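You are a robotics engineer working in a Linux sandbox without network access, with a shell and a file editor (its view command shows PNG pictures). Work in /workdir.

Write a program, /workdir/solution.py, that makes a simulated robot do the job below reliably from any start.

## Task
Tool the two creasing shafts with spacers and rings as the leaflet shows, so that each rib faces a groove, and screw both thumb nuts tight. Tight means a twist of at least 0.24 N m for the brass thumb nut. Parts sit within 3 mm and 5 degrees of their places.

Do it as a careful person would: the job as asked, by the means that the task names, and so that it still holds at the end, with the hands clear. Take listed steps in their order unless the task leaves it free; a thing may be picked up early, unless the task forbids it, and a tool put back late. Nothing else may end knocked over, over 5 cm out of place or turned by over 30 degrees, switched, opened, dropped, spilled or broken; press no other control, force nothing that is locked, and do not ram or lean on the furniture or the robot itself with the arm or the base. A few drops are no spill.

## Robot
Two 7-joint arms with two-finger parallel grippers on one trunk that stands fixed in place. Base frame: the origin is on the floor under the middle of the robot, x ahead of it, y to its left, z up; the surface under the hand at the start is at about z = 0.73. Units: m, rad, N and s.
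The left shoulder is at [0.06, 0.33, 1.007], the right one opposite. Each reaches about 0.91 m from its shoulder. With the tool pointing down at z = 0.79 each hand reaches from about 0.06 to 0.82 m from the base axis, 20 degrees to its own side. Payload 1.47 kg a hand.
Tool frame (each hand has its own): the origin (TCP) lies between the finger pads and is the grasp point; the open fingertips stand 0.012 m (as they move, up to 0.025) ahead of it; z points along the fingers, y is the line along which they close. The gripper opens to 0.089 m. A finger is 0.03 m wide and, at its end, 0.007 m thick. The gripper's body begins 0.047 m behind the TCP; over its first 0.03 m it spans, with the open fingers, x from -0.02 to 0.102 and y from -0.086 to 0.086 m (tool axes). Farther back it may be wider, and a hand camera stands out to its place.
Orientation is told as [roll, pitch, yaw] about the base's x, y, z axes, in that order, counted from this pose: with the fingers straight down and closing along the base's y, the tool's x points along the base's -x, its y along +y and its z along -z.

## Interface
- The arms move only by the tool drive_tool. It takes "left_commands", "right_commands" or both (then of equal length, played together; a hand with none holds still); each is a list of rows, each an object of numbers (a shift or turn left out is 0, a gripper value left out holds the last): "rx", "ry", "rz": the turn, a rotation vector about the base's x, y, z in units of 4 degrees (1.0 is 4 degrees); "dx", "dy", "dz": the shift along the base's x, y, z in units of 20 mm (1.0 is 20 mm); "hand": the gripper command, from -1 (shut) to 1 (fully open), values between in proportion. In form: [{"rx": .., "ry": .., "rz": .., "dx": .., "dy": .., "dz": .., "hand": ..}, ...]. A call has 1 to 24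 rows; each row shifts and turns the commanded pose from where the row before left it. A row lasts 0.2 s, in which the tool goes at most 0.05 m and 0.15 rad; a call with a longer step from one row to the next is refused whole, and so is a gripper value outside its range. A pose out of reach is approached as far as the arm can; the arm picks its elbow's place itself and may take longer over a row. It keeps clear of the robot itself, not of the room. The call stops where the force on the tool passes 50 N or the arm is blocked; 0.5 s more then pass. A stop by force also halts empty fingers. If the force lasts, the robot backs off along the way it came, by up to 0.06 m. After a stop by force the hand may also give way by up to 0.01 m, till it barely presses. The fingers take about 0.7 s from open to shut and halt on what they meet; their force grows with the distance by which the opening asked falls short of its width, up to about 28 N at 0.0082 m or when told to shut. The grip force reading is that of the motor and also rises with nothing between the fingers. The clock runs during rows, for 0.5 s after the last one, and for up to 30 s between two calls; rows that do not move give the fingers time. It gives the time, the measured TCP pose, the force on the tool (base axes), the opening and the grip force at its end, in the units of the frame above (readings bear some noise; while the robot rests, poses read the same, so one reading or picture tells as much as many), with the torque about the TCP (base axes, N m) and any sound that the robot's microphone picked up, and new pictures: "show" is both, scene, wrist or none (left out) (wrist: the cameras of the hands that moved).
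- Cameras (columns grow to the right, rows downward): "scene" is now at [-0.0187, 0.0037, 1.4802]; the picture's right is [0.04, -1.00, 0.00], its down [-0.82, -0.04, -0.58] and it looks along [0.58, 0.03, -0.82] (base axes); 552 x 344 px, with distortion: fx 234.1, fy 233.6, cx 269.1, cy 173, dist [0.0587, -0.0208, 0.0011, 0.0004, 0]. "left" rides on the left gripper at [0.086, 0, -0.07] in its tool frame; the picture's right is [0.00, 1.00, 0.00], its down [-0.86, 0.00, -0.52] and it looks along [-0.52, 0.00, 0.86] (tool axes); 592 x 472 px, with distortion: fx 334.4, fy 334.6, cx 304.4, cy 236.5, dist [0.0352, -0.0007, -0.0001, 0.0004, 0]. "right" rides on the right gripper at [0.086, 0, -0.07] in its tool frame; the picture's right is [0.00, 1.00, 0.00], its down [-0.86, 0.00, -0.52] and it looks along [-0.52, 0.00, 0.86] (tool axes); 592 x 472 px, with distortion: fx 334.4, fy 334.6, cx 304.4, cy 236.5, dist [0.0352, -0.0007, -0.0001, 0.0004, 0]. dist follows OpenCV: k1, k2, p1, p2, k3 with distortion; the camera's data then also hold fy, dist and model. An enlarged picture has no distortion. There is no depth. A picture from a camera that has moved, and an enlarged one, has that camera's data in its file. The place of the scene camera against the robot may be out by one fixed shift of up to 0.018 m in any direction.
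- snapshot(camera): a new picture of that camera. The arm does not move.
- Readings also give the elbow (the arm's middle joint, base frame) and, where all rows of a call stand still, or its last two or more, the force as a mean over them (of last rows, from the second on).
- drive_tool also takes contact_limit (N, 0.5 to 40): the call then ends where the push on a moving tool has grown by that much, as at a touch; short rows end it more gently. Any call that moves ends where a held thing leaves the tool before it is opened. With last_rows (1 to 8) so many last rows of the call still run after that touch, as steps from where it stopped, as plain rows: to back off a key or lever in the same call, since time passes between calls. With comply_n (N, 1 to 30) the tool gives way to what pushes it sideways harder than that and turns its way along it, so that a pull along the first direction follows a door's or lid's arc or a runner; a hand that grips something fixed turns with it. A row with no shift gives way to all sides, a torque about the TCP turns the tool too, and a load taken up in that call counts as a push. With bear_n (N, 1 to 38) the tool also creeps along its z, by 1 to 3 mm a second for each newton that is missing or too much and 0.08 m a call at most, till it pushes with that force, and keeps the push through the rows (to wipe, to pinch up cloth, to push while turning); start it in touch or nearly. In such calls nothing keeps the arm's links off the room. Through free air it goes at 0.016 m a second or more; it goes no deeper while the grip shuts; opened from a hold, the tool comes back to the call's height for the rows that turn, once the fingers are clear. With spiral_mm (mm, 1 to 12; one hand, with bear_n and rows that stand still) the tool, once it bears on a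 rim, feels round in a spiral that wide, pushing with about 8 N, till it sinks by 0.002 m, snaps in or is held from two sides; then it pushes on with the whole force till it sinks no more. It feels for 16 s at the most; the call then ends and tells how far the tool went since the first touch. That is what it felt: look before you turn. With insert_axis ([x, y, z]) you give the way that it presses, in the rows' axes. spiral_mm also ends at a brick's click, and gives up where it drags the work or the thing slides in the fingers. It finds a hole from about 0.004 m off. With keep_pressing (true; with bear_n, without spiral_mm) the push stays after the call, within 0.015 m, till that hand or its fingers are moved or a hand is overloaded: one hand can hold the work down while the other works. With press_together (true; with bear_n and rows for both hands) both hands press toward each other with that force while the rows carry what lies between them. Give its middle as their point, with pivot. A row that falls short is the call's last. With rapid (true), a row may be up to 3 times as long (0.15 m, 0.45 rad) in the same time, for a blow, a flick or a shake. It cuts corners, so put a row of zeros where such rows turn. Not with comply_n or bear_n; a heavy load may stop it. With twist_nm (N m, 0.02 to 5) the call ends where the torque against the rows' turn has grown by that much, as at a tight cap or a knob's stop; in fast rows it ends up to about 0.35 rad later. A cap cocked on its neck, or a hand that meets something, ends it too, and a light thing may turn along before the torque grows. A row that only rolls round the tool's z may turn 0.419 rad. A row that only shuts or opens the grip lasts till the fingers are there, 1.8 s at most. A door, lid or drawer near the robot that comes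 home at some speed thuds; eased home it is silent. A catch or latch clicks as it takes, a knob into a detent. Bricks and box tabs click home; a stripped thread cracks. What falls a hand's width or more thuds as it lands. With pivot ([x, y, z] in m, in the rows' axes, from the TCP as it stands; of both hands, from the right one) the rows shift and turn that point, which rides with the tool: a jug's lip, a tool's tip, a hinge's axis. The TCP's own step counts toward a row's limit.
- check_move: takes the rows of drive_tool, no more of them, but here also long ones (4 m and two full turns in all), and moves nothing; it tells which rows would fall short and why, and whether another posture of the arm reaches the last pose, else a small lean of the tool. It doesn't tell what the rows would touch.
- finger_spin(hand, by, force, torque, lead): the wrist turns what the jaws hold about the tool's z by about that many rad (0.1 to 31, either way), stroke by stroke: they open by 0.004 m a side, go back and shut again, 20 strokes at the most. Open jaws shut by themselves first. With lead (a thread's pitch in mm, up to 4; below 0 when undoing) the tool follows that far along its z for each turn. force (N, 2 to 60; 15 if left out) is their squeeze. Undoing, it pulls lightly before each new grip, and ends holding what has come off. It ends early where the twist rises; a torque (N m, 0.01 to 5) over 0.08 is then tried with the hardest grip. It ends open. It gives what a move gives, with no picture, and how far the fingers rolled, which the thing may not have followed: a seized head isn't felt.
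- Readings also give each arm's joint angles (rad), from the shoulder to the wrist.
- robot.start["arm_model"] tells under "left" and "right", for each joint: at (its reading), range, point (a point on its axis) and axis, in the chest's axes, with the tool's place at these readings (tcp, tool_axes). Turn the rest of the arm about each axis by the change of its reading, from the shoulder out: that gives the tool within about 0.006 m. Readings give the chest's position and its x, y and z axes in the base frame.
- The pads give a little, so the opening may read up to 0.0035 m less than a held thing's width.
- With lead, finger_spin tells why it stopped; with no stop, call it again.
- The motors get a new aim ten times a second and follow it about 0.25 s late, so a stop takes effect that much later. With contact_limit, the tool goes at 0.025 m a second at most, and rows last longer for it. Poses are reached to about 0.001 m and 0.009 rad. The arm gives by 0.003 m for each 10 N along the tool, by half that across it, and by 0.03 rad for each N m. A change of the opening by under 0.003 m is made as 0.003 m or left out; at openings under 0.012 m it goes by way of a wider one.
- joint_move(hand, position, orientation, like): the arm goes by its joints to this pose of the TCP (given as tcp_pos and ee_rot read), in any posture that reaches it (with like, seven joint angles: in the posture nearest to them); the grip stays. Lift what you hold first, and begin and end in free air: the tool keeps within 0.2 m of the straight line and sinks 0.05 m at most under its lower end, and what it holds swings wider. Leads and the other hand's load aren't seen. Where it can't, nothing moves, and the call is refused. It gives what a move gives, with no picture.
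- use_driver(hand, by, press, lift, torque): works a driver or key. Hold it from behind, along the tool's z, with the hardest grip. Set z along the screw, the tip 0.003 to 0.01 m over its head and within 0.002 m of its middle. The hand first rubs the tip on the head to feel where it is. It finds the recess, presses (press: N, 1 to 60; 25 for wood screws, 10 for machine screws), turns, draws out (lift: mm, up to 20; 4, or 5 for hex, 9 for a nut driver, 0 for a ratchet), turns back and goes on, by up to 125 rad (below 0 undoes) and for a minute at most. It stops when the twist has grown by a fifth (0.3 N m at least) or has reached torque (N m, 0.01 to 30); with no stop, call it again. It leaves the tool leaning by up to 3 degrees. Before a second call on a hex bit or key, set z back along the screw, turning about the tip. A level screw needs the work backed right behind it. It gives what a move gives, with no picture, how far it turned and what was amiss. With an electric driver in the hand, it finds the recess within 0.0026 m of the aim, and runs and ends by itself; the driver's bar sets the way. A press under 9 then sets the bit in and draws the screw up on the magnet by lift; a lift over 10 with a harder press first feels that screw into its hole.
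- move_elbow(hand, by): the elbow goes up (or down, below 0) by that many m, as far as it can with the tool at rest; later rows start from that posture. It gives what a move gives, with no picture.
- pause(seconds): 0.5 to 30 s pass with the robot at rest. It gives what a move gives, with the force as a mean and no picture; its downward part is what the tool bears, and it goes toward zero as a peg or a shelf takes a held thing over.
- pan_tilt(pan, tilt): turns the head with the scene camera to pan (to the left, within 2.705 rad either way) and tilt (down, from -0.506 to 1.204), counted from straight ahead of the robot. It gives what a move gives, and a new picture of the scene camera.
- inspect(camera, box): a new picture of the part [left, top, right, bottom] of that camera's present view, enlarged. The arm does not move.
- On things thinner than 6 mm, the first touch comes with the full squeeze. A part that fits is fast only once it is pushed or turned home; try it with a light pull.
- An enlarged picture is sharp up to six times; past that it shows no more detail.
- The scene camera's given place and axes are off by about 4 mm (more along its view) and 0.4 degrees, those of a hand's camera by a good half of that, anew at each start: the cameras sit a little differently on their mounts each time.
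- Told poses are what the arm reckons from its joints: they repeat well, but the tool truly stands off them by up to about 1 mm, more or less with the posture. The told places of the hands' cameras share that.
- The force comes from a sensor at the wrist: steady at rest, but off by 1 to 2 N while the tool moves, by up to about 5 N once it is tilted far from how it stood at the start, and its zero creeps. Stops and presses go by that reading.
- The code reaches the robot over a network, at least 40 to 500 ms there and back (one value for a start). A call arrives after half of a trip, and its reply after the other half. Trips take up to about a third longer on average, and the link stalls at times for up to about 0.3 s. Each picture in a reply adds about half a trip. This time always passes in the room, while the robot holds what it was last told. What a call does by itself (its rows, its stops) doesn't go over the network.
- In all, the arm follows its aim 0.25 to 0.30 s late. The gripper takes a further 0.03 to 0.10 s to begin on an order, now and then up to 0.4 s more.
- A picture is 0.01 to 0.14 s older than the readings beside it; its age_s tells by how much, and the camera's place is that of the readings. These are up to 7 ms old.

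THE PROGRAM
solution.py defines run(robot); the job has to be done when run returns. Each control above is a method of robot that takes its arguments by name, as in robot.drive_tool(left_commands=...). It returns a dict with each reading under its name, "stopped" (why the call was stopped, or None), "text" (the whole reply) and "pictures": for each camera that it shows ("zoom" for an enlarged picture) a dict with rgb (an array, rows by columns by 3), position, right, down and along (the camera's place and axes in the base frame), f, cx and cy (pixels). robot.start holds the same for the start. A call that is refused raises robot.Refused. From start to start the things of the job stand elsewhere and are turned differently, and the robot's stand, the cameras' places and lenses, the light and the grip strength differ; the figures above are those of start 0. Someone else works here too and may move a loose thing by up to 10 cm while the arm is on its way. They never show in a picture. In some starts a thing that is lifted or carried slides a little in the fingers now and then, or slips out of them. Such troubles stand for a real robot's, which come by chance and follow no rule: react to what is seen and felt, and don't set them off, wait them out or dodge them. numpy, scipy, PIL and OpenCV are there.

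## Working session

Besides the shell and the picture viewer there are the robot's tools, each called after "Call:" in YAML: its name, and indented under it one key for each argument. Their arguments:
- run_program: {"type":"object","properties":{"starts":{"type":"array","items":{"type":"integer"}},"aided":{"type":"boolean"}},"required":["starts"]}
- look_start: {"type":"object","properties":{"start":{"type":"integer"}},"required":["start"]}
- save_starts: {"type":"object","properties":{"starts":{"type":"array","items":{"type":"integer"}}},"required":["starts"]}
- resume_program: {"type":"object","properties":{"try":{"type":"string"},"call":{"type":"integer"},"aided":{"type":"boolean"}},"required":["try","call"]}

Start 0 reads:
time_s: 0.0
left_tcp_pos: [0.4357, 0.2677, 1.0169]
left_ee_rot: [0.0, 0.0, 0.0]
left_wrist_force: [0.0, 0.0, 0.0]
left_wrist_torque: [0.0, 0.0, 0.0]
left_gripper_width: 0.089
left_grasp_force: 0.0
left_joint angles: [1.288, -0.592, -0.902, 2.203, -0.466, 1.358, -2.559]
left_elbow: [0.0621, 0.473, 1.2678]
right_tcp_pos: [0.4435, -0.1328, 1.0455]
right_ee_rot: [0.0, 0.002, -0.002]
right_wrist_force: [0.0, 0.0, 0.0]
right_wrist_torque: [0.0, 0.0, 0.0]
right_gripper_width: 0.089
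right_grasp_force: 0.1
right_joint angles: [0.967, -0.182, -0.45, 1.99, -0.08, 1.318, -2.597]
right_elbow: [0.0749, -0.348, 1.3041]
chest position: [0.0, 0.0, 1.007]
chest axes: [[1.0, 0.0, 0.0], [0.0, 1.0, 0.0], [0.0, 0.0, 1.0]]
head pan, tilt: [0.044, 0.956]
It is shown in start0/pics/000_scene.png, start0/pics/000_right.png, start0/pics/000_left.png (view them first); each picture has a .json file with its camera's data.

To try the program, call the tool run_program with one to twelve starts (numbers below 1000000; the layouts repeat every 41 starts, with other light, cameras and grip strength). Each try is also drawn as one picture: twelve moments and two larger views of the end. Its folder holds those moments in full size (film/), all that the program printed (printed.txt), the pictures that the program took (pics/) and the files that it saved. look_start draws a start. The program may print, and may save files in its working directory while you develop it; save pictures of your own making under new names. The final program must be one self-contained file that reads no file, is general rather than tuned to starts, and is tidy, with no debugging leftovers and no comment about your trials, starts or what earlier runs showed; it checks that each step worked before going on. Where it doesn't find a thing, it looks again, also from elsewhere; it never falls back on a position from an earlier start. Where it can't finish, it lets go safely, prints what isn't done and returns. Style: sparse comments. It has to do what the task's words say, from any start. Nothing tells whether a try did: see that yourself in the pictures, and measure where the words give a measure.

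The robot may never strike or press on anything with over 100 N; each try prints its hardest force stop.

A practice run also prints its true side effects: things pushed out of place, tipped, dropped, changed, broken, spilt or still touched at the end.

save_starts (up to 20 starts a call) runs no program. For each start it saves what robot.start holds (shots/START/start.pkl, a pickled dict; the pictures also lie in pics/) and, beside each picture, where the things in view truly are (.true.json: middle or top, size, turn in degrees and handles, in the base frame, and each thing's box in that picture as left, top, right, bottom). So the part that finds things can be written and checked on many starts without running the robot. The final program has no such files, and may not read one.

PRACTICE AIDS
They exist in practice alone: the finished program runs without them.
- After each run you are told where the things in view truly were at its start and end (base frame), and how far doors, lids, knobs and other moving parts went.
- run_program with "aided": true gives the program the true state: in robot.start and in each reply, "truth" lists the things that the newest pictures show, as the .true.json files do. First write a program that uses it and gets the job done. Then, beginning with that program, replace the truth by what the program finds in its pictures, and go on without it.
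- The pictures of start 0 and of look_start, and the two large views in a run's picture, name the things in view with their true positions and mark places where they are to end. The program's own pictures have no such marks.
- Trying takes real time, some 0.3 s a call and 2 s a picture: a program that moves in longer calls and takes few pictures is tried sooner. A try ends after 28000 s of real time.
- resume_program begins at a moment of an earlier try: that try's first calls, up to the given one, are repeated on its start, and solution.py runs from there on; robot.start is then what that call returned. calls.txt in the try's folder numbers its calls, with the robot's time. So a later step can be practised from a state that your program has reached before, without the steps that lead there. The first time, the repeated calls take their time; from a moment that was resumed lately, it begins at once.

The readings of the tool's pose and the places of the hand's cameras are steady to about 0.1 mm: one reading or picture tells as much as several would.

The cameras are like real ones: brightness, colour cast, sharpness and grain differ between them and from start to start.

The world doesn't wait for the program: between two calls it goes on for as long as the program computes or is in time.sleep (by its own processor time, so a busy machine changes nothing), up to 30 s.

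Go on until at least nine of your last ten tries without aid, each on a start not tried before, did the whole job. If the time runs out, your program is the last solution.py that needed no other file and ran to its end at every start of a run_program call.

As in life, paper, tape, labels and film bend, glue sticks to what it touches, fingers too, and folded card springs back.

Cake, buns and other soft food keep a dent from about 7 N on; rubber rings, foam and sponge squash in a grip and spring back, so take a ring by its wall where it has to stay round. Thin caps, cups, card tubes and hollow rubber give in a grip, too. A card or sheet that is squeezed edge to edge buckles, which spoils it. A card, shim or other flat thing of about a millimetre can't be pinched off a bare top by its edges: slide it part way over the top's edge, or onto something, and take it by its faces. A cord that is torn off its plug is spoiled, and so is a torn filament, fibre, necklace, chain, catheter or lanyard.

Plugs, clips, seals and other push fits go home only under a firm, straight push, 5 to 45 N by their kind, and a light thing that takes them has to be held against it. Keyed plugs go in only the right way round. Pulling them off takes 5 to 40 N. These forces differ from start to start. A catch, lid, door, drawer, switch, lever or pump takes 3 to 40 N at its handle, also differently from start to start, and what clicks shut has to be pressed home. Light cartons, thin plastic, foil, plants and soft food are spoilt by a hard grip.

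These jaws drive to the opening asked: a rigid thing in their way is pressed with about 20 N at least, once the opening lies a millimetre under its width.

```bash
cd /workdir; ls -laR . | head -50; cat start0/pics/*.json; nproc; free -g; python3 -c "import cv2, numpy, scipy; print(cv2.__version__, numpy.__version__, scipy.__version__)"
```

```text
.:
total 16
drwxr-xr-x  4 agent agent 4096 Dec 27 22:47 .
drwxr-xr-x 22 root  root  4096 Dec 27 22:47 ..
drwxr-xr-x  2 agent agent 4096 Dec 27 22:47 pics
drwxr-xr-x  3 agent agent 4096 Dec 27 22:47 start0

./pics:
total 8
drwxr-xr-x 2 agent agent 4096 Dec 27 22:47 .
drwxr-xr-x 4 agent agent 4096 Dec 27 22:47 ..

./start0:
total 12
drwxr-xr-x 3 agent agent 4096 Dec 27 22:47 .
drwxr-xr-x 4 agent agent 4096 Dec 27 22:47 ..
drwxr-xr-x 2 agent agent 4096 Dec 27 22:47 pics

./start0/pics:
total 1040
drwxr-xr-x 2 agent agent   4096 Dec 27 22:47 .
drwxr-xr-x 3 agent agent   4096 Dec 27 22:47 ..
-rw-r--r-- 1 agent agent    276 Jan  1  1970 000_left.json
-rw-r--r-- 1 agent agent 331451 Jan  1  1970 000_left.png
-rw-r--r-- 1 agent agent    276 Jan  1  1970 000_right.json
-rw-r--r-- 1 agent agent 410780 Jan  1  1970 000_right.png
-rw-r--r-- 1 agent agent    275 Jan  1  1970 000_scene.json
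-rw-r--r-- 1 agent agent 297768 Jan  1  1970 000_scene.png
{"position": [0.3497, 0.2674, 1.0875], "right": [0.0011, 1.0, -0.0013], "down": [0.8559, -0.0003, 0.5172], "along": [0.5172, -0.0016, -0.8559], "f": 334.4, "cx": 304.4, "cy": 236.5, "fy": 334.6, "dist": [0.0352, -0.0007, -0.0001, 0.0004, 0], "model": "radial", "age_s": 0.039}{"position": [0.3582, -0.1326, 1.1159], "right": [0.0031, 1.0, -0.001], "down": [0.8567, -0.0021, 0.5159], "along": [0.5159, -0.0025, -0.8567], "f": 334.4, "cx": 304.4, "cy": 236.5, "fy": 334.6, "dist": [0.0352, -0.0007, -0.0001, 0.0004, 0], "model": "radial", "age_s": 0.032}{"position": [-0.0187, 0.0037, 1.4802], "right": [0.0442, -0.999, 0.0], "down": [-0.816, -0.0361, -0.5769], "along": [0.5763, 0.0255, -0.8168], "f": 234.1, "cx": 269.1, "cy": 173.0, "fy": 233.6, "dist": [0.0587, -0.0208, 0.0011, 0.0004, 0], "model": "radial", "age_s": 0.024}2
               total        used        free      shared  buff/cache   available
Mem:               3           0           3           0           0           3
Swap:              0           0           0
4.12.0 2.3.5 1.16.1
```

View /workdir/start0/pics/000_scene.png

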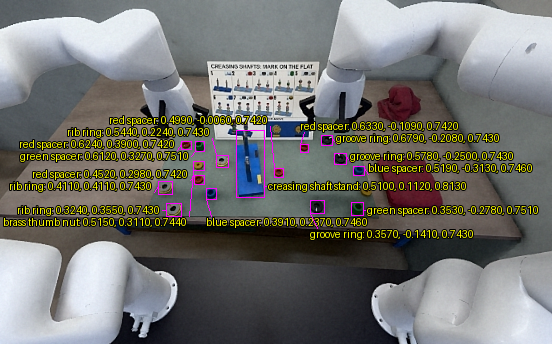

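View /workdir/start0/pics/000_right.png

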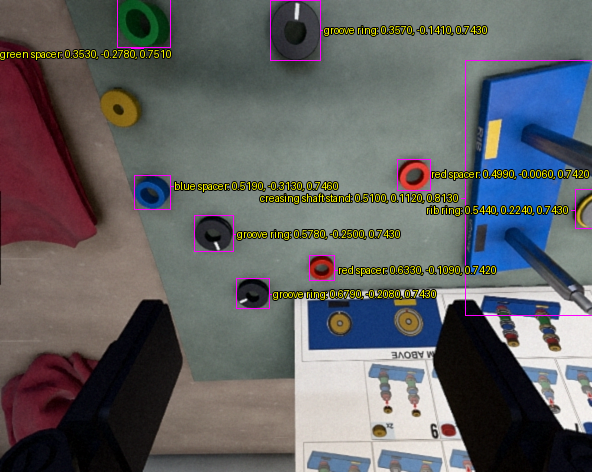

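View /workdir/start0/pics/000_left.png

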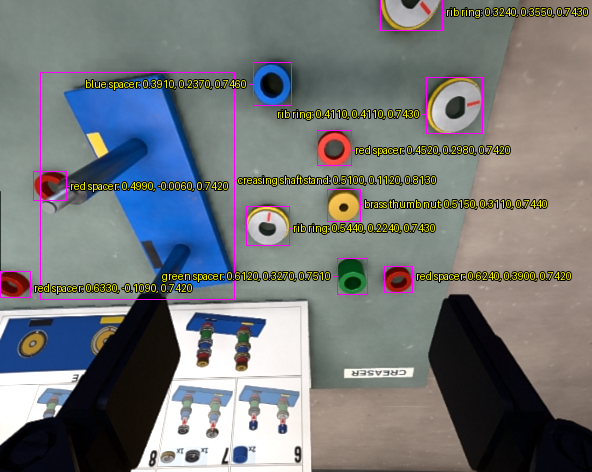

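Call:
save_starts:
  starts: [0,1,2,3,4,5,6,7,8,9,10,11,12,13,14,15,16,17,18,19]

```text
shots/0: start.pkl, pics/000_scene.true.json, pics/000_right.true.json, pics/000_left.true.json
shots/1: start.pkl, pics/000_scene.true.json, pics/000_right.true.json, pics/000_left.true.json
shots/2: start.pkl, pics/000_scene.true.json, pics/000_right.true.json, pics/000_left.true.json
shots/3: start.pkl, pics/000_scene.true.json, pics/000_right.true.json, pics/000_left.true.json
shots/4: start.pkl, pics/000_scene.true.json, pics/000_right.true.json, pics/000_left.true.json
shots/5: start.pkl, pics/000_scene.true.json, pics/000_right.true.json, pics/000_left.true.json
shots/6: start.pkl, pics/000_scene.true.json, pics/000_right.true.json, pics/000_left.true.json
shots/7: start.pkl, pics/000_scene.true.json, pics/000_right.true.json, pics/000_left.true.json
shots/8: start.pkl, pics/000_scene.true.json, pics/000_right.true.json, pics/000_left.true.json
shots/9: start.pkl, pics/000_scene.true.json, pics/000_right.true.json, pics/000_left.true.json
shots/10: start.pkl, pics/000_scene.true.json, pics/000_right.true.json, pics/000_left.true.json
shots/11: start.pkl, pics/000_scene.true.json, pics/000_right.true.json, pics/000_left.true.json
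shots/12: start.pkl, pics/000_scene.true.json, pics/000_right.true.json, pics/000_left.true.json
shots/13: start.pkl, pics/000_scene.true.json, pics/000_right.true.json, pics/000_left.true.json
shots/14: start.pkl, pics/000_scene.true.json, pics/000_right.true.json, pics/000_left.true.json
shots/15: start.pkl, pics/000_scene.true.json, pics/000_right.true.json, pics/000_left.true.json
shots/16: start.pkl, pics/000_scene.true.json, pics/000_right.true.json, pics/000_left.true.json
shots/17: start.pkl, pics/000_scene.true.json, pics/000_right.true.json, pics/000_left.true.json
shots/18: start.pkl, pics/000_scene.true.json, pics/000_right.true.json, pics/000_left.true.json
shots/19: start.pkl, pics/000_scene.true.json, pics/000_right.true.json, pics/000_left.true.json
```

Call:
look_start:
  start: 1

```text
time_s: 0.0
left_tcp_pos: [0.4632, 0.2267, 1.0383]
left_ee_rot: [0.0, 0.0, -0.002]
left_wrist_force: [0.0, 0.0, 0.0]
left_wrist_torque: [0.0, 0.0, 0.0]
left_gripper_width: 0.0888
left_grasp_force: 0.0
left_joint angles: [1.271, -0.356, -0.876, 2.051, -0.279, 1.333, -2.649]
left_elbow: [0.0779, 0.4098, 1.2931]
right_tcp_pos: [0.3712, -0.1267, 1.0905]
right_ee_rot: [-0.002, 0.0, -0.002]
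right_wrist_force: [0.0, 0.0, 0.0]
right_wrist_torque: [0.0, 0.0, 0.0]
right_gripper_width: 0.0888
right_grasp_force: 0.2
right_joint angles: [1.045, -0.389, -0.372, 2.042, -0.14, 1.468, -2.424]
right_elbow: [0.043, -0.3971, 1.2972]
chest position: [-0.0002, -0.0001, 1.0068]
chest axes: [[1.0, -0.0002, 0.0], [0.0002, 1.0, 0.0], [0.0, 0.0, 1.0]]
head pan, tilt: [-0.065, 0.908]
pictures: runs/002_start1/pics/000_scene.png, runs/002_start1/pics/000_right.png, runs/002_start1/pics/000_left.png
```

```bash
cd /workdir; ls shots/0 shots/0/pics; cat shots/0/pics/000_scene.true.json; echo; python3 -c "
import pickle
d=pickle.load(open('shots/0/start.pkl','rb'))
for k,v in d.items():
    if k=='pictures':
        for c,p in v.items(): print(c,{a:(b if a!='rgb' else b.shape) for a,b in p.items()})
    else: print(repr(k),v)
"
```

```text
shots/0:
pics
start.pkl

shots/0/pics:
000_left.json
000_left.png
000_left.true.json
000_right.json
000_right.png
000_right.true.json
000_scene.json
000_scene.png
000_scene.true.json
{"time_s": 0.0, "things": [{"name": "creasing shaft stand", "centre": [0.51, 0.112, 0.813], "size": [0.24, 0.09, 0.154], "yaw": 10.0, "tilt": 0, "foot_top_z": [0.736, 0.89], "box": [236, 130, 264, 197]}, {"name": "red spacer", "centre": [0.452, 0.298, 0.742], "size": [0.035, 0.035, 0.012], "yaw": 160.0, "tilt": 0, "foot_top_z": [0.736, 0.748], "box": [194, 175, 204, 184]}, {"name": "rib ring", "centre": [0.324, 0.355, 0.743], "size": [0.048, 0.048, 0.014], "yaw": 140.0, "tilt": 0, "foot_top_z": [0.736, 0.75], "box": [166, 203, 181, 216]}, {"name": "green spacer", "centre": [0.612, 0.327, 0.751], "size": [0.035, 0.035, 0.03], "yaw": 60.0, "tilt": 0, "foot_top_z": [0.736, 0.766], "box": [195, 141, 204, 151]}, {"name": "rib ring", "centre": [0.544, 0.224, 0.743], "size":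 [0.048, 0.048, 0.014], "yaw": -100.0, "tilt": 0, "foot_top_z": [0.736, 0.75], "box": [216, 155, 228, 167]}, {"name": "blue spacer", "centre": [0.391, 0.237, 0.746], "size": [0.035, 0.035, 0.02], "yaw": -149.0, "tilt": 0, "foot_top_z": [0.736, 0.756], "box": [206, 188, 216, 199]}, {"name": "rib ring", "centre": [0.411, 0.411, 0.743], "size": [0.048, 0.048, 0.014], "yaw": -166.0, "tilt": 0, "foot_top_z": [0.736, 0.75], "box": [158, 181, 172, 194]}, {"name": "red spacer", "centre": [0.624, 0.39, 0.742], "size": [0.035, 0.035, 0.012], "yaw": -114.0, "tilt": 0, "foot_top_z": [0.736, 0.748], "box": [181, 141, 191, 149]}, {"name": "red spacer", "centre": [0.633, -0.109, 0.742], "size": [0.035, 0.035, 0.012], "yaw": 96.0, "tilt": 0, "foot_top_z": [0.736, 0.748], "box": [300, 144, 308, 152]}, {"name": "groove ring", "centre": [0.578, -0.25, 0.743], "size": [0.048, 0.048, 0.014], "yaw": 103.0, "tilt": 0, "foot_top_z": [0.736, 0.75], "box": [334, 153, 346, 164]}, {"name": "green spacer", "centre": [0.353, -0.278, 0.751], "size": [0.035, 0.035, 0.03], "yaw": 27.0, "tilt": 0, "foot_top_z": [0.736, 0.766], "box": [351, 202, 363, 215]}, {"name": "groove ring", "centre": [0.357, -0.141, 0.743], "size": [0.048, 0.048, 0.014], "yaw": -96.0, "tilt": 0, "foot_top_z": [0.736, 0.75], "box": [310, 200, 324, 213]}, {"name": "blue spacer", "centre": [0.519, -0.313, 0.746], "size": [0.035, 0.035, 0.02], "yaw": 14.0, "tilt": 0, "foot_top_z": [0.736, 0.756], "box": [353, 166, 364, 175]}, {"name": "groove ring", "centre": [0.679, -0.208, 0.743], "size": [0.048, 0.048, 0.014], "yaw": 29.0, "tilt": 0, "foot_top_z": [0.736, 0.75], "box": [321, 135, 332, 145]}, {"name": "red spacer", "centre": [0.499, -0.006, 0.742], "size": [0.035, 0.035, 0.012], "yaw": -89.0, "tilt": 0, "foot_top_z": [0.736, 0.748],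 "box": [274, 168, 283, 177]}, {"name": "brass thumb nut", "centre": [0.515, 0.311, 0.744], "size": [0.036, 0.036, 0.016], "yaw": 162.0, "tilt": 0, "foot_top_z": [0.736, 0.752], "box": [193, 161, 204, 170]}]}
'stopped' None
'text' time_s: 0.0
left_tcp_pos: [0.4357, 0.2677, 1.0169]
left_ee_rot: [0.0, 0.0, 0.0]
left_wrist_force: [0.0, 0.0, 0.0]
left_wrist_torque: [0.0, 0.0, 0.0]
left_gripper_width: 0.089
left_grasp_force: 0.0
left_joint angles: [1.288, -0.592, -0.902, 2.203, -0.466, 1.358, -2.559]
left_elbow: [0.0621, 0.473, 1.2678]
right_tcp_pos: [0.4435, -0.1328, 1.0455]
right_ee_rot: [0.0, 0.002, -0.002]
right_wrist_force: [0.0, 0.0, 0.0]
right_wrist_torque: [0.0, 0.0, 0.0]
right_gripper_width: 0.089
right_grasp_force: 0.1
right_joint angles: [0.967, -0.182, -0.45, 1.99, -0.08, 1.318, -2.597]
right_elbow: [0.0749, -0.348, 1.3041]
chest position: [0.0, 0.0, 1.007]
chest axes: [[1.0, 0.0, 0.0], [0.0, 1.0, 0.0], [0.0, 0.0, 1.0]]
head pan, tilt: [0.044, 0.956]
'time_s' 0.0
'left_tcp_pos' [0.4357, 0.2677, 1.0169]
'left_ee_rot' [0.0, 0.0, 0.0]
'left_wrist_force' [0.0, 0.0, 0.0]
'left_wrist_torque' [0.0, 0.0, 0.0]
'left_gripper_width' 0.089
'left_grasp_force' 0.0
'left_joint angles' [1.288, -0.592, -0.902, 2.203, -0.466, 1.358, -2.559]
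'left_elbow' [0.0621, 0.473, 1.2678]
'right_tcp_pos' [0.4435, -0.1328, 1.0455]
'right_ee_rot' [0.0, 0.002, -0.002]
'right_wrist_force' [0.0, 0.0, 0.0]
'right_wrist_torque' [0.0, 0.0, 0.0]
'right_gripper_width' 0.089
'right_grasp_force' 0.1
'right_joint angles' [0.967, -0.182, -0.45, 1.99, -0.08, 1.318, -2.597]
'right_elbow' [0.0749, -0.348, 1.3041]
'chest position' [0.0, 0.0, 1.007]
'chest axes' [[1.0, 0.0, 0.0], [0.0, 1.0, 0.0], [0.0, 0.0, 1.0]]
'head pan, tilt' [0.044, 0.956]
scene {'position': array([-0.0187,  0.0037,  1.4802]), 'right': array([ 0.0442, -0.999 ,  0.    ]), 'down': array([-0.816 , -0.0361, -0.5769]), 'along': array([ 0.5763,  0.0255, -0.8168]), 'f': 234.1, 'cx': 269.1, 'cy': 173.0, 'fy': 233.6, 'dist': array([ 0.0587, -0.0208,  0.0011,  0.0004,  0.    ]), 'model': 'radial', 'age_s': 0.024, 'rgb': (344, 552, 3)}
right {'position': array([ 0.3582, -0.1326,  1.1159]), 'right': array([ 0.0031,  1.    , -0.001 ]), 'down': array([ 0.8567, -0.0021,  0.5159]), 'along': array([ 0.5159, -0.0025, -0.8567]), 'f': 334.4, 'cx': 304.4, 'cy': 236.5, 'fy': 334.6, 'dist': array([ 0.0352, -0.0007, -0.0001,  0.0004,  0.    ]), 'model': 'radial', 'age_s': 0.032, 'rgb': (472, 592, 3)}
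left {'position': array([0.3497, 0.2674, 1.0875]), 'right': array([ 0.0011,  1.    , -0.0013]), 'down': array([ 8.559e-01, -3.000e-04,  5.172e-01]), 'along': array([ 0.5172, -0.0016, -0.8559]), 'f': 334.4, 'cx': 304.4, 'cy': 236.5, 'fy': 334.6, 'dist': array([ 0.0352, -0.0007, -0.0001,  0.0004,  0.    ]), 'model': 'radial', 'age_s': 0.039, 'rgb': (472, 592, 3)}
'arm_model' {'left': {'at': [1.2884, -0.59254, -0.90303, 2.20243, -0.46548, 1.35839, -2.55813], 'range': [[-3.05433, 3.05433], [-2.02458, 2.05949], [-3.05433, 3.05433], [-0.05236, 3.15905], [-3.05433, 3.05433], [-1.65806, 3.10669], [-3.05433, 3.05433]], 'point': [[0.06, 0.33, 0.0], [0.06, 0.33, 0.0], [0.0144, 0.4871, 0.2431], [0.0615, 0.4727, 0.2612], [0.3723, 0.3093, 0.2567], [0.3723, 0.3093, 0.2567], [0.4358, 0.2675, 0.1597]], 'axis': [[0.0, 0.0, -1.0], [0.9604, 0.2787, 0.0], [0.1556, -0.5363, -0.8296], [0.4132, 0.7981, -0.4385], [-0.816, 0.5383, 0.2108], [0.5507, 0.8347, 0.0004], [-0.0003, -0.0003, 1.0]], 'slides': [False, False, False, False, False, False, False], 'tcp': [0.4358, 0.2676, 0.0099], 'tool_axes': [[-1.0, -0.0002, -0.0003], [-0.0002, 1.0, 0.0003], [0.0003, 0.0003, -1.0]]}, 'right': {'at': [0.96709, -0.18151, -0.45064, 1.98933, -0.08029, 1.31737, -2.59653], 'range': [[-3.05433, 3.05433], [-2.02458, 2.05949], [-3.05433, 3.05433], [-0.05236, 3.15905], [-3.05433, 3.05433], [-1.65806, 3.10669], [-3.05433, 3.05433]], 'point': [[0.06, -0.33, 0.0], [0.06, -0.33, 0.0], [0.03, -0.3735, 0.2882], [0.0752, -0.3482, 0.2967], [0.3788, -0.1722, 0.2854], [0.3788, -0.1722, 0.2854], [0.4438, -0.1329, 0.1884]], 'axis': [[0.0, 0.0, 1.0], [-0.8233, 0.5676, 0.0], [-0.1024, -0.1486, 0.9836], [-0.4979, 0.8637, 0.0786], [0.8285, 0.5004, -0.2513], [-0.5168, 0.8561, 0.001], [-0.0011, 0.0006, -1.0]], 'slides': [False, False, False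, False, False, False, False], 'tcp': [0.4436, -0.1328, 0.0386], 'tool_axes': [[-1.0, 0.0019, 0.0011], [0.0019, 1.0, 0.0006], [-0.0011, 0.0006, -1.0]]}}
```

View /workdir/runs/002_start1/pics/000_scene.png

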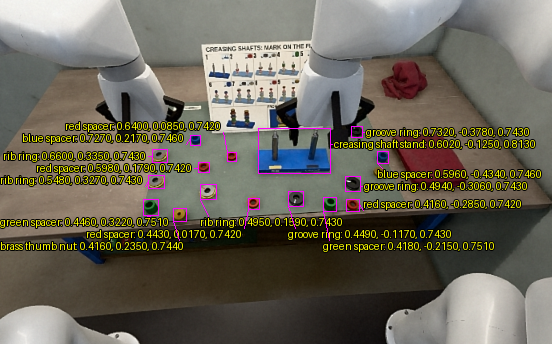

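Call:
save_starts:
  starts: [20,21,22,23,24,25,26,27,28,29,30,31,32,33,34,35,36,37,38,39]

```text
shots/20: start.pkl, pics/000_scene.true.json, pics/000_right.true.json, pics/000_left.true.json
shots/21: start.pkl, pics/000_scene.true.json, pics/000_right.true.json, pics/000_left.true.json
shots/22: start.pkl, pics/000_scene.true.json, pics/000_right.true.json, pics/000_left.true.json
shots/23: start.pkl, pics/000_scene.true.json, pics/000_right.true.json, pics/000_left.true.json
shots/24: start.pkl, pics/000_scene.true.json, pics/000_right.true.json, pics/000_left.true.json
shots/25: start.pkl, pics/000_scene.true.json, pics/000_right.true.json, pics/000_left.true.json
shots/26: start.pkl, pics/000_scene.true.json, pics/000_right.true.json, pics/000_left.true.json
shots/27: start.pkl, pics/000_scene.true.json, pics/000_right.true.json, pics/000_left.true.json
shots/28: start.pkl, pics/000_scene.true.json, pics/000_right.true.json, pics/000_left.true.json
shots/29: start.pkl, pics/000_scene.true.json, pics/000_right.true.json, pics/000_left.true.json
shots/30: start.pkl, pics/000_scene.true.json, pics/000_right.true.json, pics/000_left.true.json
shots/31: start.pkl, pics/000_scene.true.json, pics/000_right.true.json, pics/000_left.true.json
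shots/32: start.pkl, pics/000_scene.true.json, pics/000_right.true.json, pics/000_left.true.json
shots/33: start.pkl, pics/000_scene.true.json, pics/000_right.true.json, pics/000_left.true.json
shots/34: start.pkl, pics/000_scene.true.json, pics/000_right.true.json, pics/000_left.true.json
shots/35: start.pkl, pics/000_scene.true.json, pics/000_right.true.json, pics/000_left.true.json
shots/36: start.pkl, pics/000_scene.true.json, pics/000_right.true.json, pics/000_left.true.json
shots/37: start.pkl, pics/000_scene.true.json, pics/000_right.true.json, pics/000_left.true.json
shots/38: start.pkl, pics/000_scene.true.json, pics/000_right.true.json, pics/000_left.true.json
shots/39: start.pkl, pics/000_scene.true.json, pics/000_right.true.json, pics/000_left.true.json
```

```bash
cd /workdir; cat > solution.py <<'E'
import numpy as np, cv2, pickle
def sv(n,p):
    cv2.imwrite(n+'.png',p['rgb'][:,:,::-1])
def run(robot):
    print(robot.start.keys())
    print([a for a in dir(robot) if not a.startswith('_')])
    r=robot.inspect(camera='scene',box=[200,55,330,145])
    print(r['text']); print({a:(b if a!='rgb' else b.shape) for a,b in r['pictures']['zoom'].items()})
    sv('z0',r['pictures']['zoom'])
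    r=robot.inspect(camera='scene',box=[200,55,265,100])
    print({a:(b if a!='rgb' else b.shape) for a,b in r['pictures']['zoom'].items()})
    sv('z1',r['pictures']['zoom'])
    r=robot.inspect(camera='right',box=[290,280,592,472])
    print({a:(b if a!='rgb' else b.shape) for a,b in r['pictures']['zoom'].items()})
    sv('z2',r['pictures']['zoom'])
    r=robot.inspect(camera='left',box=[0,280,320,472])
    sv('z3',r['pictures']['zoom'])
    r=robot.inspect(camera='left',box=[20,60,260,300])
    print({a:(b if a!='rgb' else b.shape) for a,b in r['pictures']['zoom'].items()})
    sv('z4',r['pictures']['zoom'])
    r=robot.inspect(camera='left',box=[230,110,390,260])
    sv('z5',r['pictures']['zoom'])
    print(r.get('truth'))
E
```

```text
(no output)
```

Call:
run_program:
  starts: [0]
  aided: true

```text
start 0: the program ran to its end; ended at 1 s after 6 calls; force stops 0; side effects: none; picture: runs/004_start0/film.png
truly, at the start (base frame, m): creasing shaft stand middle [0.51, 0.112, 0.813], turned 10.0 degrees; red spacer middle [0.452, 0.298, 0.742], turned 160.0 degrees; rib ring middle [0.324, 0.355, 0.743], turned 140.0 degrees; green spacer middle [0.612, 0.327, 0.751], turned 60.0 degrees; rib ring middle [0.544, 0.224, 0.743], turned -100.0 degrees; blue spacer middle [0.391, 0.237, 0.746], turned -149.0 degrees; rib ring middle [0.411, 0.411, 0.743], turned -166.0 degrees; red spacer middle [0.624, 0.39, 0.742], turned -114.0 degrees; red spacer middle [0.633, -0.109, 0.742], turned 96.0 degrees; groove ring middle [0.578, -0.25, 0.743], turned 103.0 degrees; green spacer middle [0.353, -0.278, 0.751], turned 27.0 degrees; groove ring middle [0.357, -0.141, 0.743], turned -96.0 degrees; blue spacer middle [0.519, -0.313, 0.746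], turned 14.0 degrees; groove ring middle [0.679, -0.208, 0.743], turned 29.0 degrees; red spacer middle [0.499, -0.006, 0.742], turned -89.0 degrees; brass thumb nut middle [0.515, 0.311, 0.744], turned 162.0 degrees
truly, at the end (base frame, m): creasing shaft stand middle [0.51, 0.112, 0.813], turned 10.0 degrees; red spacer middle [0.452, 0.298, 0.742], turned 160.0 degrees; rib ring middle [0.324, 0.355, 0.743], turned 140.0 degrees; green spacer middle [0.612, 0.327, 0.751], turned 60.0 degrees; rib ring middle [0.544, 0.224, 0.743], turned -100.0 degrees; blue spacer middle [0.391, 0.237, 0.746], turned -149.0 degrees; rib ring middle [0.411, 0.411, 0.743], turned -166.0 degrees; red spacer middle [0.624, 0.39, 0.742], turned -114.0 degrees; red spacer middle [0.633, -0.109, 0.742], turned 96.0 degrees; groove ring middle [0.578, -0.25, 0.743], turned 103.0 degrees; green spacer middle [0.353, -0.278, 0.751], turned 27.0 degrees; groove ring middle [0.357, -0.141, 0.743], turned -96.0 degrees; blue spacer middle [0.519, -0.313, 0.746], turned 14.0 degrees; groove ring middle [0.679, -0.208, 0.743], turned 29.0 degrees; red spacer middle [0.499, -0.006, 0.742], turned -89.0 degrees; brass thumb nut middle [0.515, 0.311, 0.744], turned 162.0 degrees
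([ 0.0011,  1.    , -0.0012]), 'down': array([ 8.558e-01, -3.000e-04,  5.172e-01]), 'along': array([ 0.5172, -0.0015, -0.8558]), 'f': 669.1, 'cx': 593.1, 'cy': 349.4, 'age_s': 0.04, 'rgb': (476, 592, 3)}
[{'name': 'creasing shaft stand', 'centre': [0.51, 0.112, 0.813], 'size': [0.24, 0.09, 0.154], 'yaw': 10.0, 'tilt': 0, 'foot_top_z': [0.736, 0.89]}, {'name': 'red spacer', 'centre': [0.452, 0.298, 0.742], 'size': [0.035, 0.035, 0.012], 'yaw': 160.0, 'tilt': 0, 'foot_top_z': [0.736, 0.748]}, {'name': 'rib ring', 'centre': [0.324, 0.355, 0.743], 'size': [0.048, 0.048, 0.014], 'yaw': 140.0, 'tilt': 0, 'foot_top_z': [0.736, 0.75]}, {'name': 'green spacer', 'centre': [0.612, 0.327, 0.751], 'size': [0.035, 0.035, 0.03], 'yaw': 60.0, 'tilt': 0, 'foot_top_z': [0.736, 0.766]}, {'name': 'rib ring', 'centre': [0.544, 0.224, 0.743], 'size': [0.048, 0.048, 0.014], 'yaw': -100.0, 'tilt': 0, 'foot_top_z': [0.736, 0.75]}, {'name': 'blue spacer', 'centre': [0.391, 0.237, 0.746], 'size': [0.035, 0.035, 0.02], 'yaw': -149.0, 'tilt': 0, 'foot_top_z': [0.736, 0.756]}, {'name': 'rib ring', 'centre': [0.411, 0.411, 0.743], 'size': [0.048, 0.048, 0.014], 'yaw': -166.0, 'tilt': 0, 'foot_top_z': [0.736, 0.75]}, {'name': 'red spacer', 'centre': [0.624, 0.39, 0.742], 'size': [0.035, 0.035, 0.012], 'yaw': -114.0, 'tilt': 0, 'foot_top_z': [0.736, 0.748]}, {'name': 'red spacer', 'centre': [0.633, -0.109, 0.742], 'size': [0.035, 0.035, 0.012], 'yaw': 96.0, 'tilt': 0, 'foot_top_z': [0.736, 0.748]}, {'name': 'groove ring', 'centre': [0.578, -0.25, 0.743], 'size': [0.048, 0.048, 0.014], 'yaw': 103.0, 'tilt': 0, 'foot_top_z': [0.736, 0.75]}, {'name': 'green spacer', 'centre': [0.353, -0.278, 0.751], 'size': [0.035, 0.035, 0.03], 'yaw': 27.0, 'tilt': 0, 'foot_top_z': [0.736, 0.766]}, {'name': 'groove ring',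 'centre': [0.357, -0.141, 0.743], 'size': [0.048, 0.048, 0.014], 'yaw': -96.0, 'tilt': 0, 'foot_top_z': [0.736, 0.75]}, {'name': 'blue spacer', 'centre': [0.519, -0.313, 0.746], 'size': [0.035, 0.035, 0.02], 'yaw': 14.0, 'tilt': 0, 'foot_top_z': [0.736, 0.756]}, {'name': 'groove ring', 'centre': [0.679, -0.208, 0.743], 'size': [0.048, 0.048, 0.014], 'yaw': 29.0, 'tilt': 0, 'foot_top_z': [0.736, 0.75]}, {'name': 'red spacer', 'centre': [0.499, -0.006, 0.742], 'size': [0.035, 0.035, 0.012], 'yaw': -89.0, 'tilt': 0, 'foot_top_z': [0.736, 0.748]}, {'name': 'brass thumb nut', 'centre': [0.515, 0.311, 0.744], 'size': [0.036, 0.036, 0.016], 'yaw': 162.0, 'tilt': 0, 'foot_top_z': [0.736, 0.752]}]
```

```bash
cd /workdir; ls -R runs/004_start0; head -c 2500 runs/004_start0/printed.txt; cat runs/004_start0/calls.txt
```

```text
runs/004_start0:
calls.txt
film
film.png
pics
printed.txt
solution.py
z0.png
z1.png
z2.png
z3.png
z4.png
z5.png

runs/004_start0/film:
00_0s.png
01_0s.png
02_0s.png
03_0s.png
04_0s.png
05_0s.png
06_1s.png
07_1s.png
08_1s.png
09_1s.png
10_1s.png
11_1s.png

runs/004_start0/pics:
000_left.json
000_left.png
000_right.json
000_right.png
000_scene.json
000_scene.png
001_zoom.json
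001_zoom.png
002_zoom.json
002_zoom.png
003_zoom.json
003_zoom.png
004_zoom.json
004_zoom.png
005_zoom.json
005_zoom.png
006_zoom.json
006_zoom.png
dict_keys(['stopped', 'text', 'time_s', 'left_tcp_pos', 'left_ee_rot', 'left_wrist_force', 'left_wrist_torque', 'left_gripper_width', 'left_grasp_force', 'left_joint angles', 'left_elbow', 'right_tcp_pos', 'right_ee_rot', 'right_wrist_force', 'right_wrist_torque', 'right_gripper_width', 'right_grasp_force', 'right_joint angles', 'right_elbow', 'chest position', 'chest axes', 'head pan, tilt', 'truth', 'pictures', 'arm_model'])
['Refused', 'start']
3.90 times; it has an f, cx and cy of its own
{'position': array([-0.0187,  0.0037,  1.4802]), 'right': array([ 0.0442, -0.999 ,  0.    ]), 'down': array([-0.816 , -0.0361, -0.5769]), 'along': array([ 0.5763,  0.0255, -0.8168]), 'f': 912.1, 'cx': 291.7, 'cy': 455.3, 'age_s': 0.037, 'rgb': (347, 552, 3)}
{'position': array([-0.0187,  0.0037,  1.4802]), 'right': array([ 0.0442, -0.999 ,  0.    ]), 'down': array([-0.816 , -0.0361, -0.5769]), 'along': array([ 0.5763,  0.0255, -0.8168]), 'f': 1830.7, 'cx': 559.7, 'cy': 914.0, 'age_s': 0.05, 'rgb': (347, 552, 3)}
{'position': array([ 0.3583, -0.1326,  1.116 ]), 'right': array([ 3.2e-03,  1.0e+00, -8.0e-04]), 'down': array([ 0.8566, -0.0023,  0.516 ]), 'along': array([ 0.516 , -0.0023, -0.8566]), 'f': 671.6, 'cx': 28.9, 'cy': -2.8, 'age_s': 0.05, 'rgb': (476, 592, 3)}
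{'position': array([0.3498, 0.2674, 1.0875]), 'right': array([ 0.0011,  1.    , -0.0012]), 'down': array([ 8.558e-01, -3.000e-04,  5.172e-01]), 'along': array([ 0.5172, -0.0015, -0.8558]), 'f': 669.1, 'cx': 593.1, 'cy': 349.4, 'age_s': 0.04, 'rgb': (476, 592, 3)}
[{'name': 'creasing shaft stand', 'centre': [0.51, 0.112, 0.813], 'size': [0.24, 0.09, 0.154], 'yaw': 10.0, 'tilt': 0, 'foot_top_z': [0.736, 0.89]}, {'name': 'red spacer', 'centre': [0.452, 0.298, 0.742], 'size': [0.035, 0.035, 0.012], 'yaw': 160.0, 'tilt': 0, 'foot_top_z': [0.736, 0.748]}, {'name': 'rib ring', 'centre': [0.324, 0.355, 0.743], 'size': [0.048, 0.048, 0.014], 'yaw': 140.0, 'tilt': 0, 'foot_top_z': [0.736, 0.75]}, {'name': 'green spacer', 'centre': [0.612, 0.327, 0.751], 'size': [0.035, 0.035, 0.03], 'yaw': 60.0, 'tilt': 0, 'foot_top_z': [0.736, 0.766]}, {'name': 'rib ring', 'centre': [0.544, 0.224, 0.743], 'size': [0.048, 0.048, 0.014], 'yaw': -100.0, 'tilt': 0, 'foot_top_z': [0.736, 0.75]}, {'name': 'blue spacer', 'centre': [0.391, 0.237, 0.746], 'size': [0.035, 0.035, 0.02], 'yaw': -149.0, 'tilt': 0, 'foot_top_z': [0.736, 0.756]}, {'name': 'rib ring', 'centre': [0.411, 0.411, 0.743], 'size': [0.048, 0.048, 0.014], 'yaw': -166.0, '1 0.1 s inspect
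2 0.3 s inspect
3 0.4 s inspect
4 0.6 s inspect
5 0.8 s inspect
6 0.9 s inspect
```

View /workdir/runs/004_start0/z0.png

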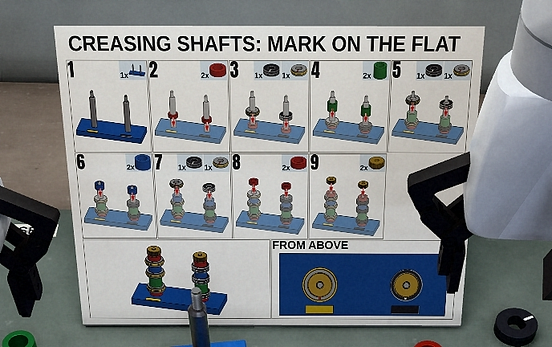

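View /workdir/runs/004_start0/film.png

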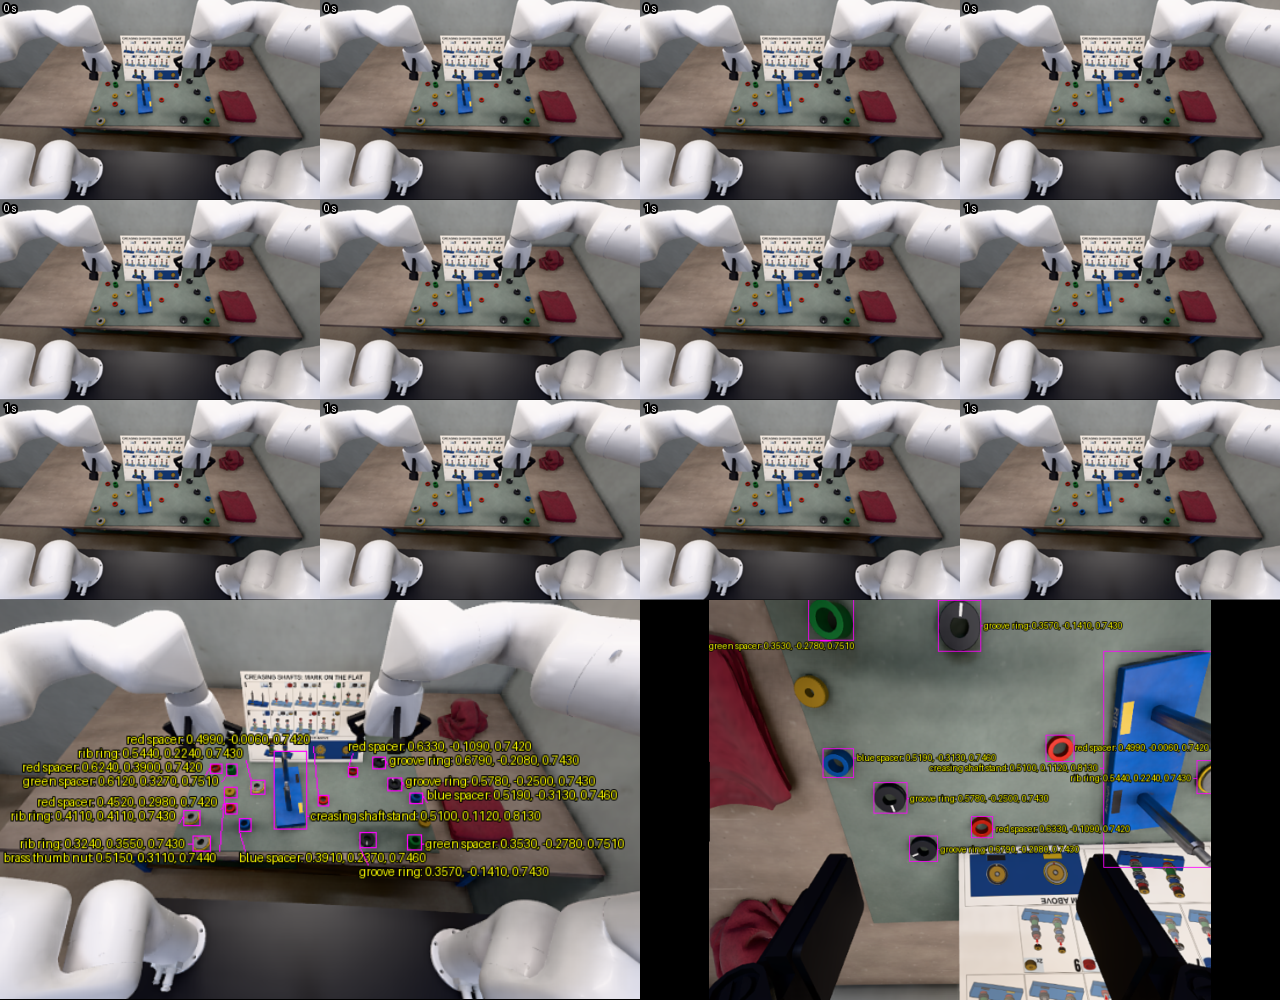

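```bash
cd /workdir/runs/004_start0; python3 -c "
import cv2,numpy as np
a=[cv2.imread(f'z{i}.png') for i in (2,3,4,5)]
a[0]=a[0][::-1,::-1];a[1]=a[1][::-1,::-1]
cv2.imwrite('/tmp/m.png',np.vstack([np.hstack(a[:2]),np.hstack(a[2:])]))
"
cd /workdir; python3 -c "
import cv2,numpy as np,pickle
ims=[]
for s in range(20):
    d=pickle.load(open(f'shots/{s}/start.pkl','rb'))
    im=d['pictures']['scene']['rgb'][20:260,100:460,::-1].copy()
    cv2.putText(im,str(s),(5,20),0,0.7,(0,255,255),2)
    ims.append(im)
cv2.imwrite('/tmp/m2.png',np.vstack([np.hstack(ims[i*4:i*4+4]) for i in range(5)]))
"
```

```text
(no output)
```

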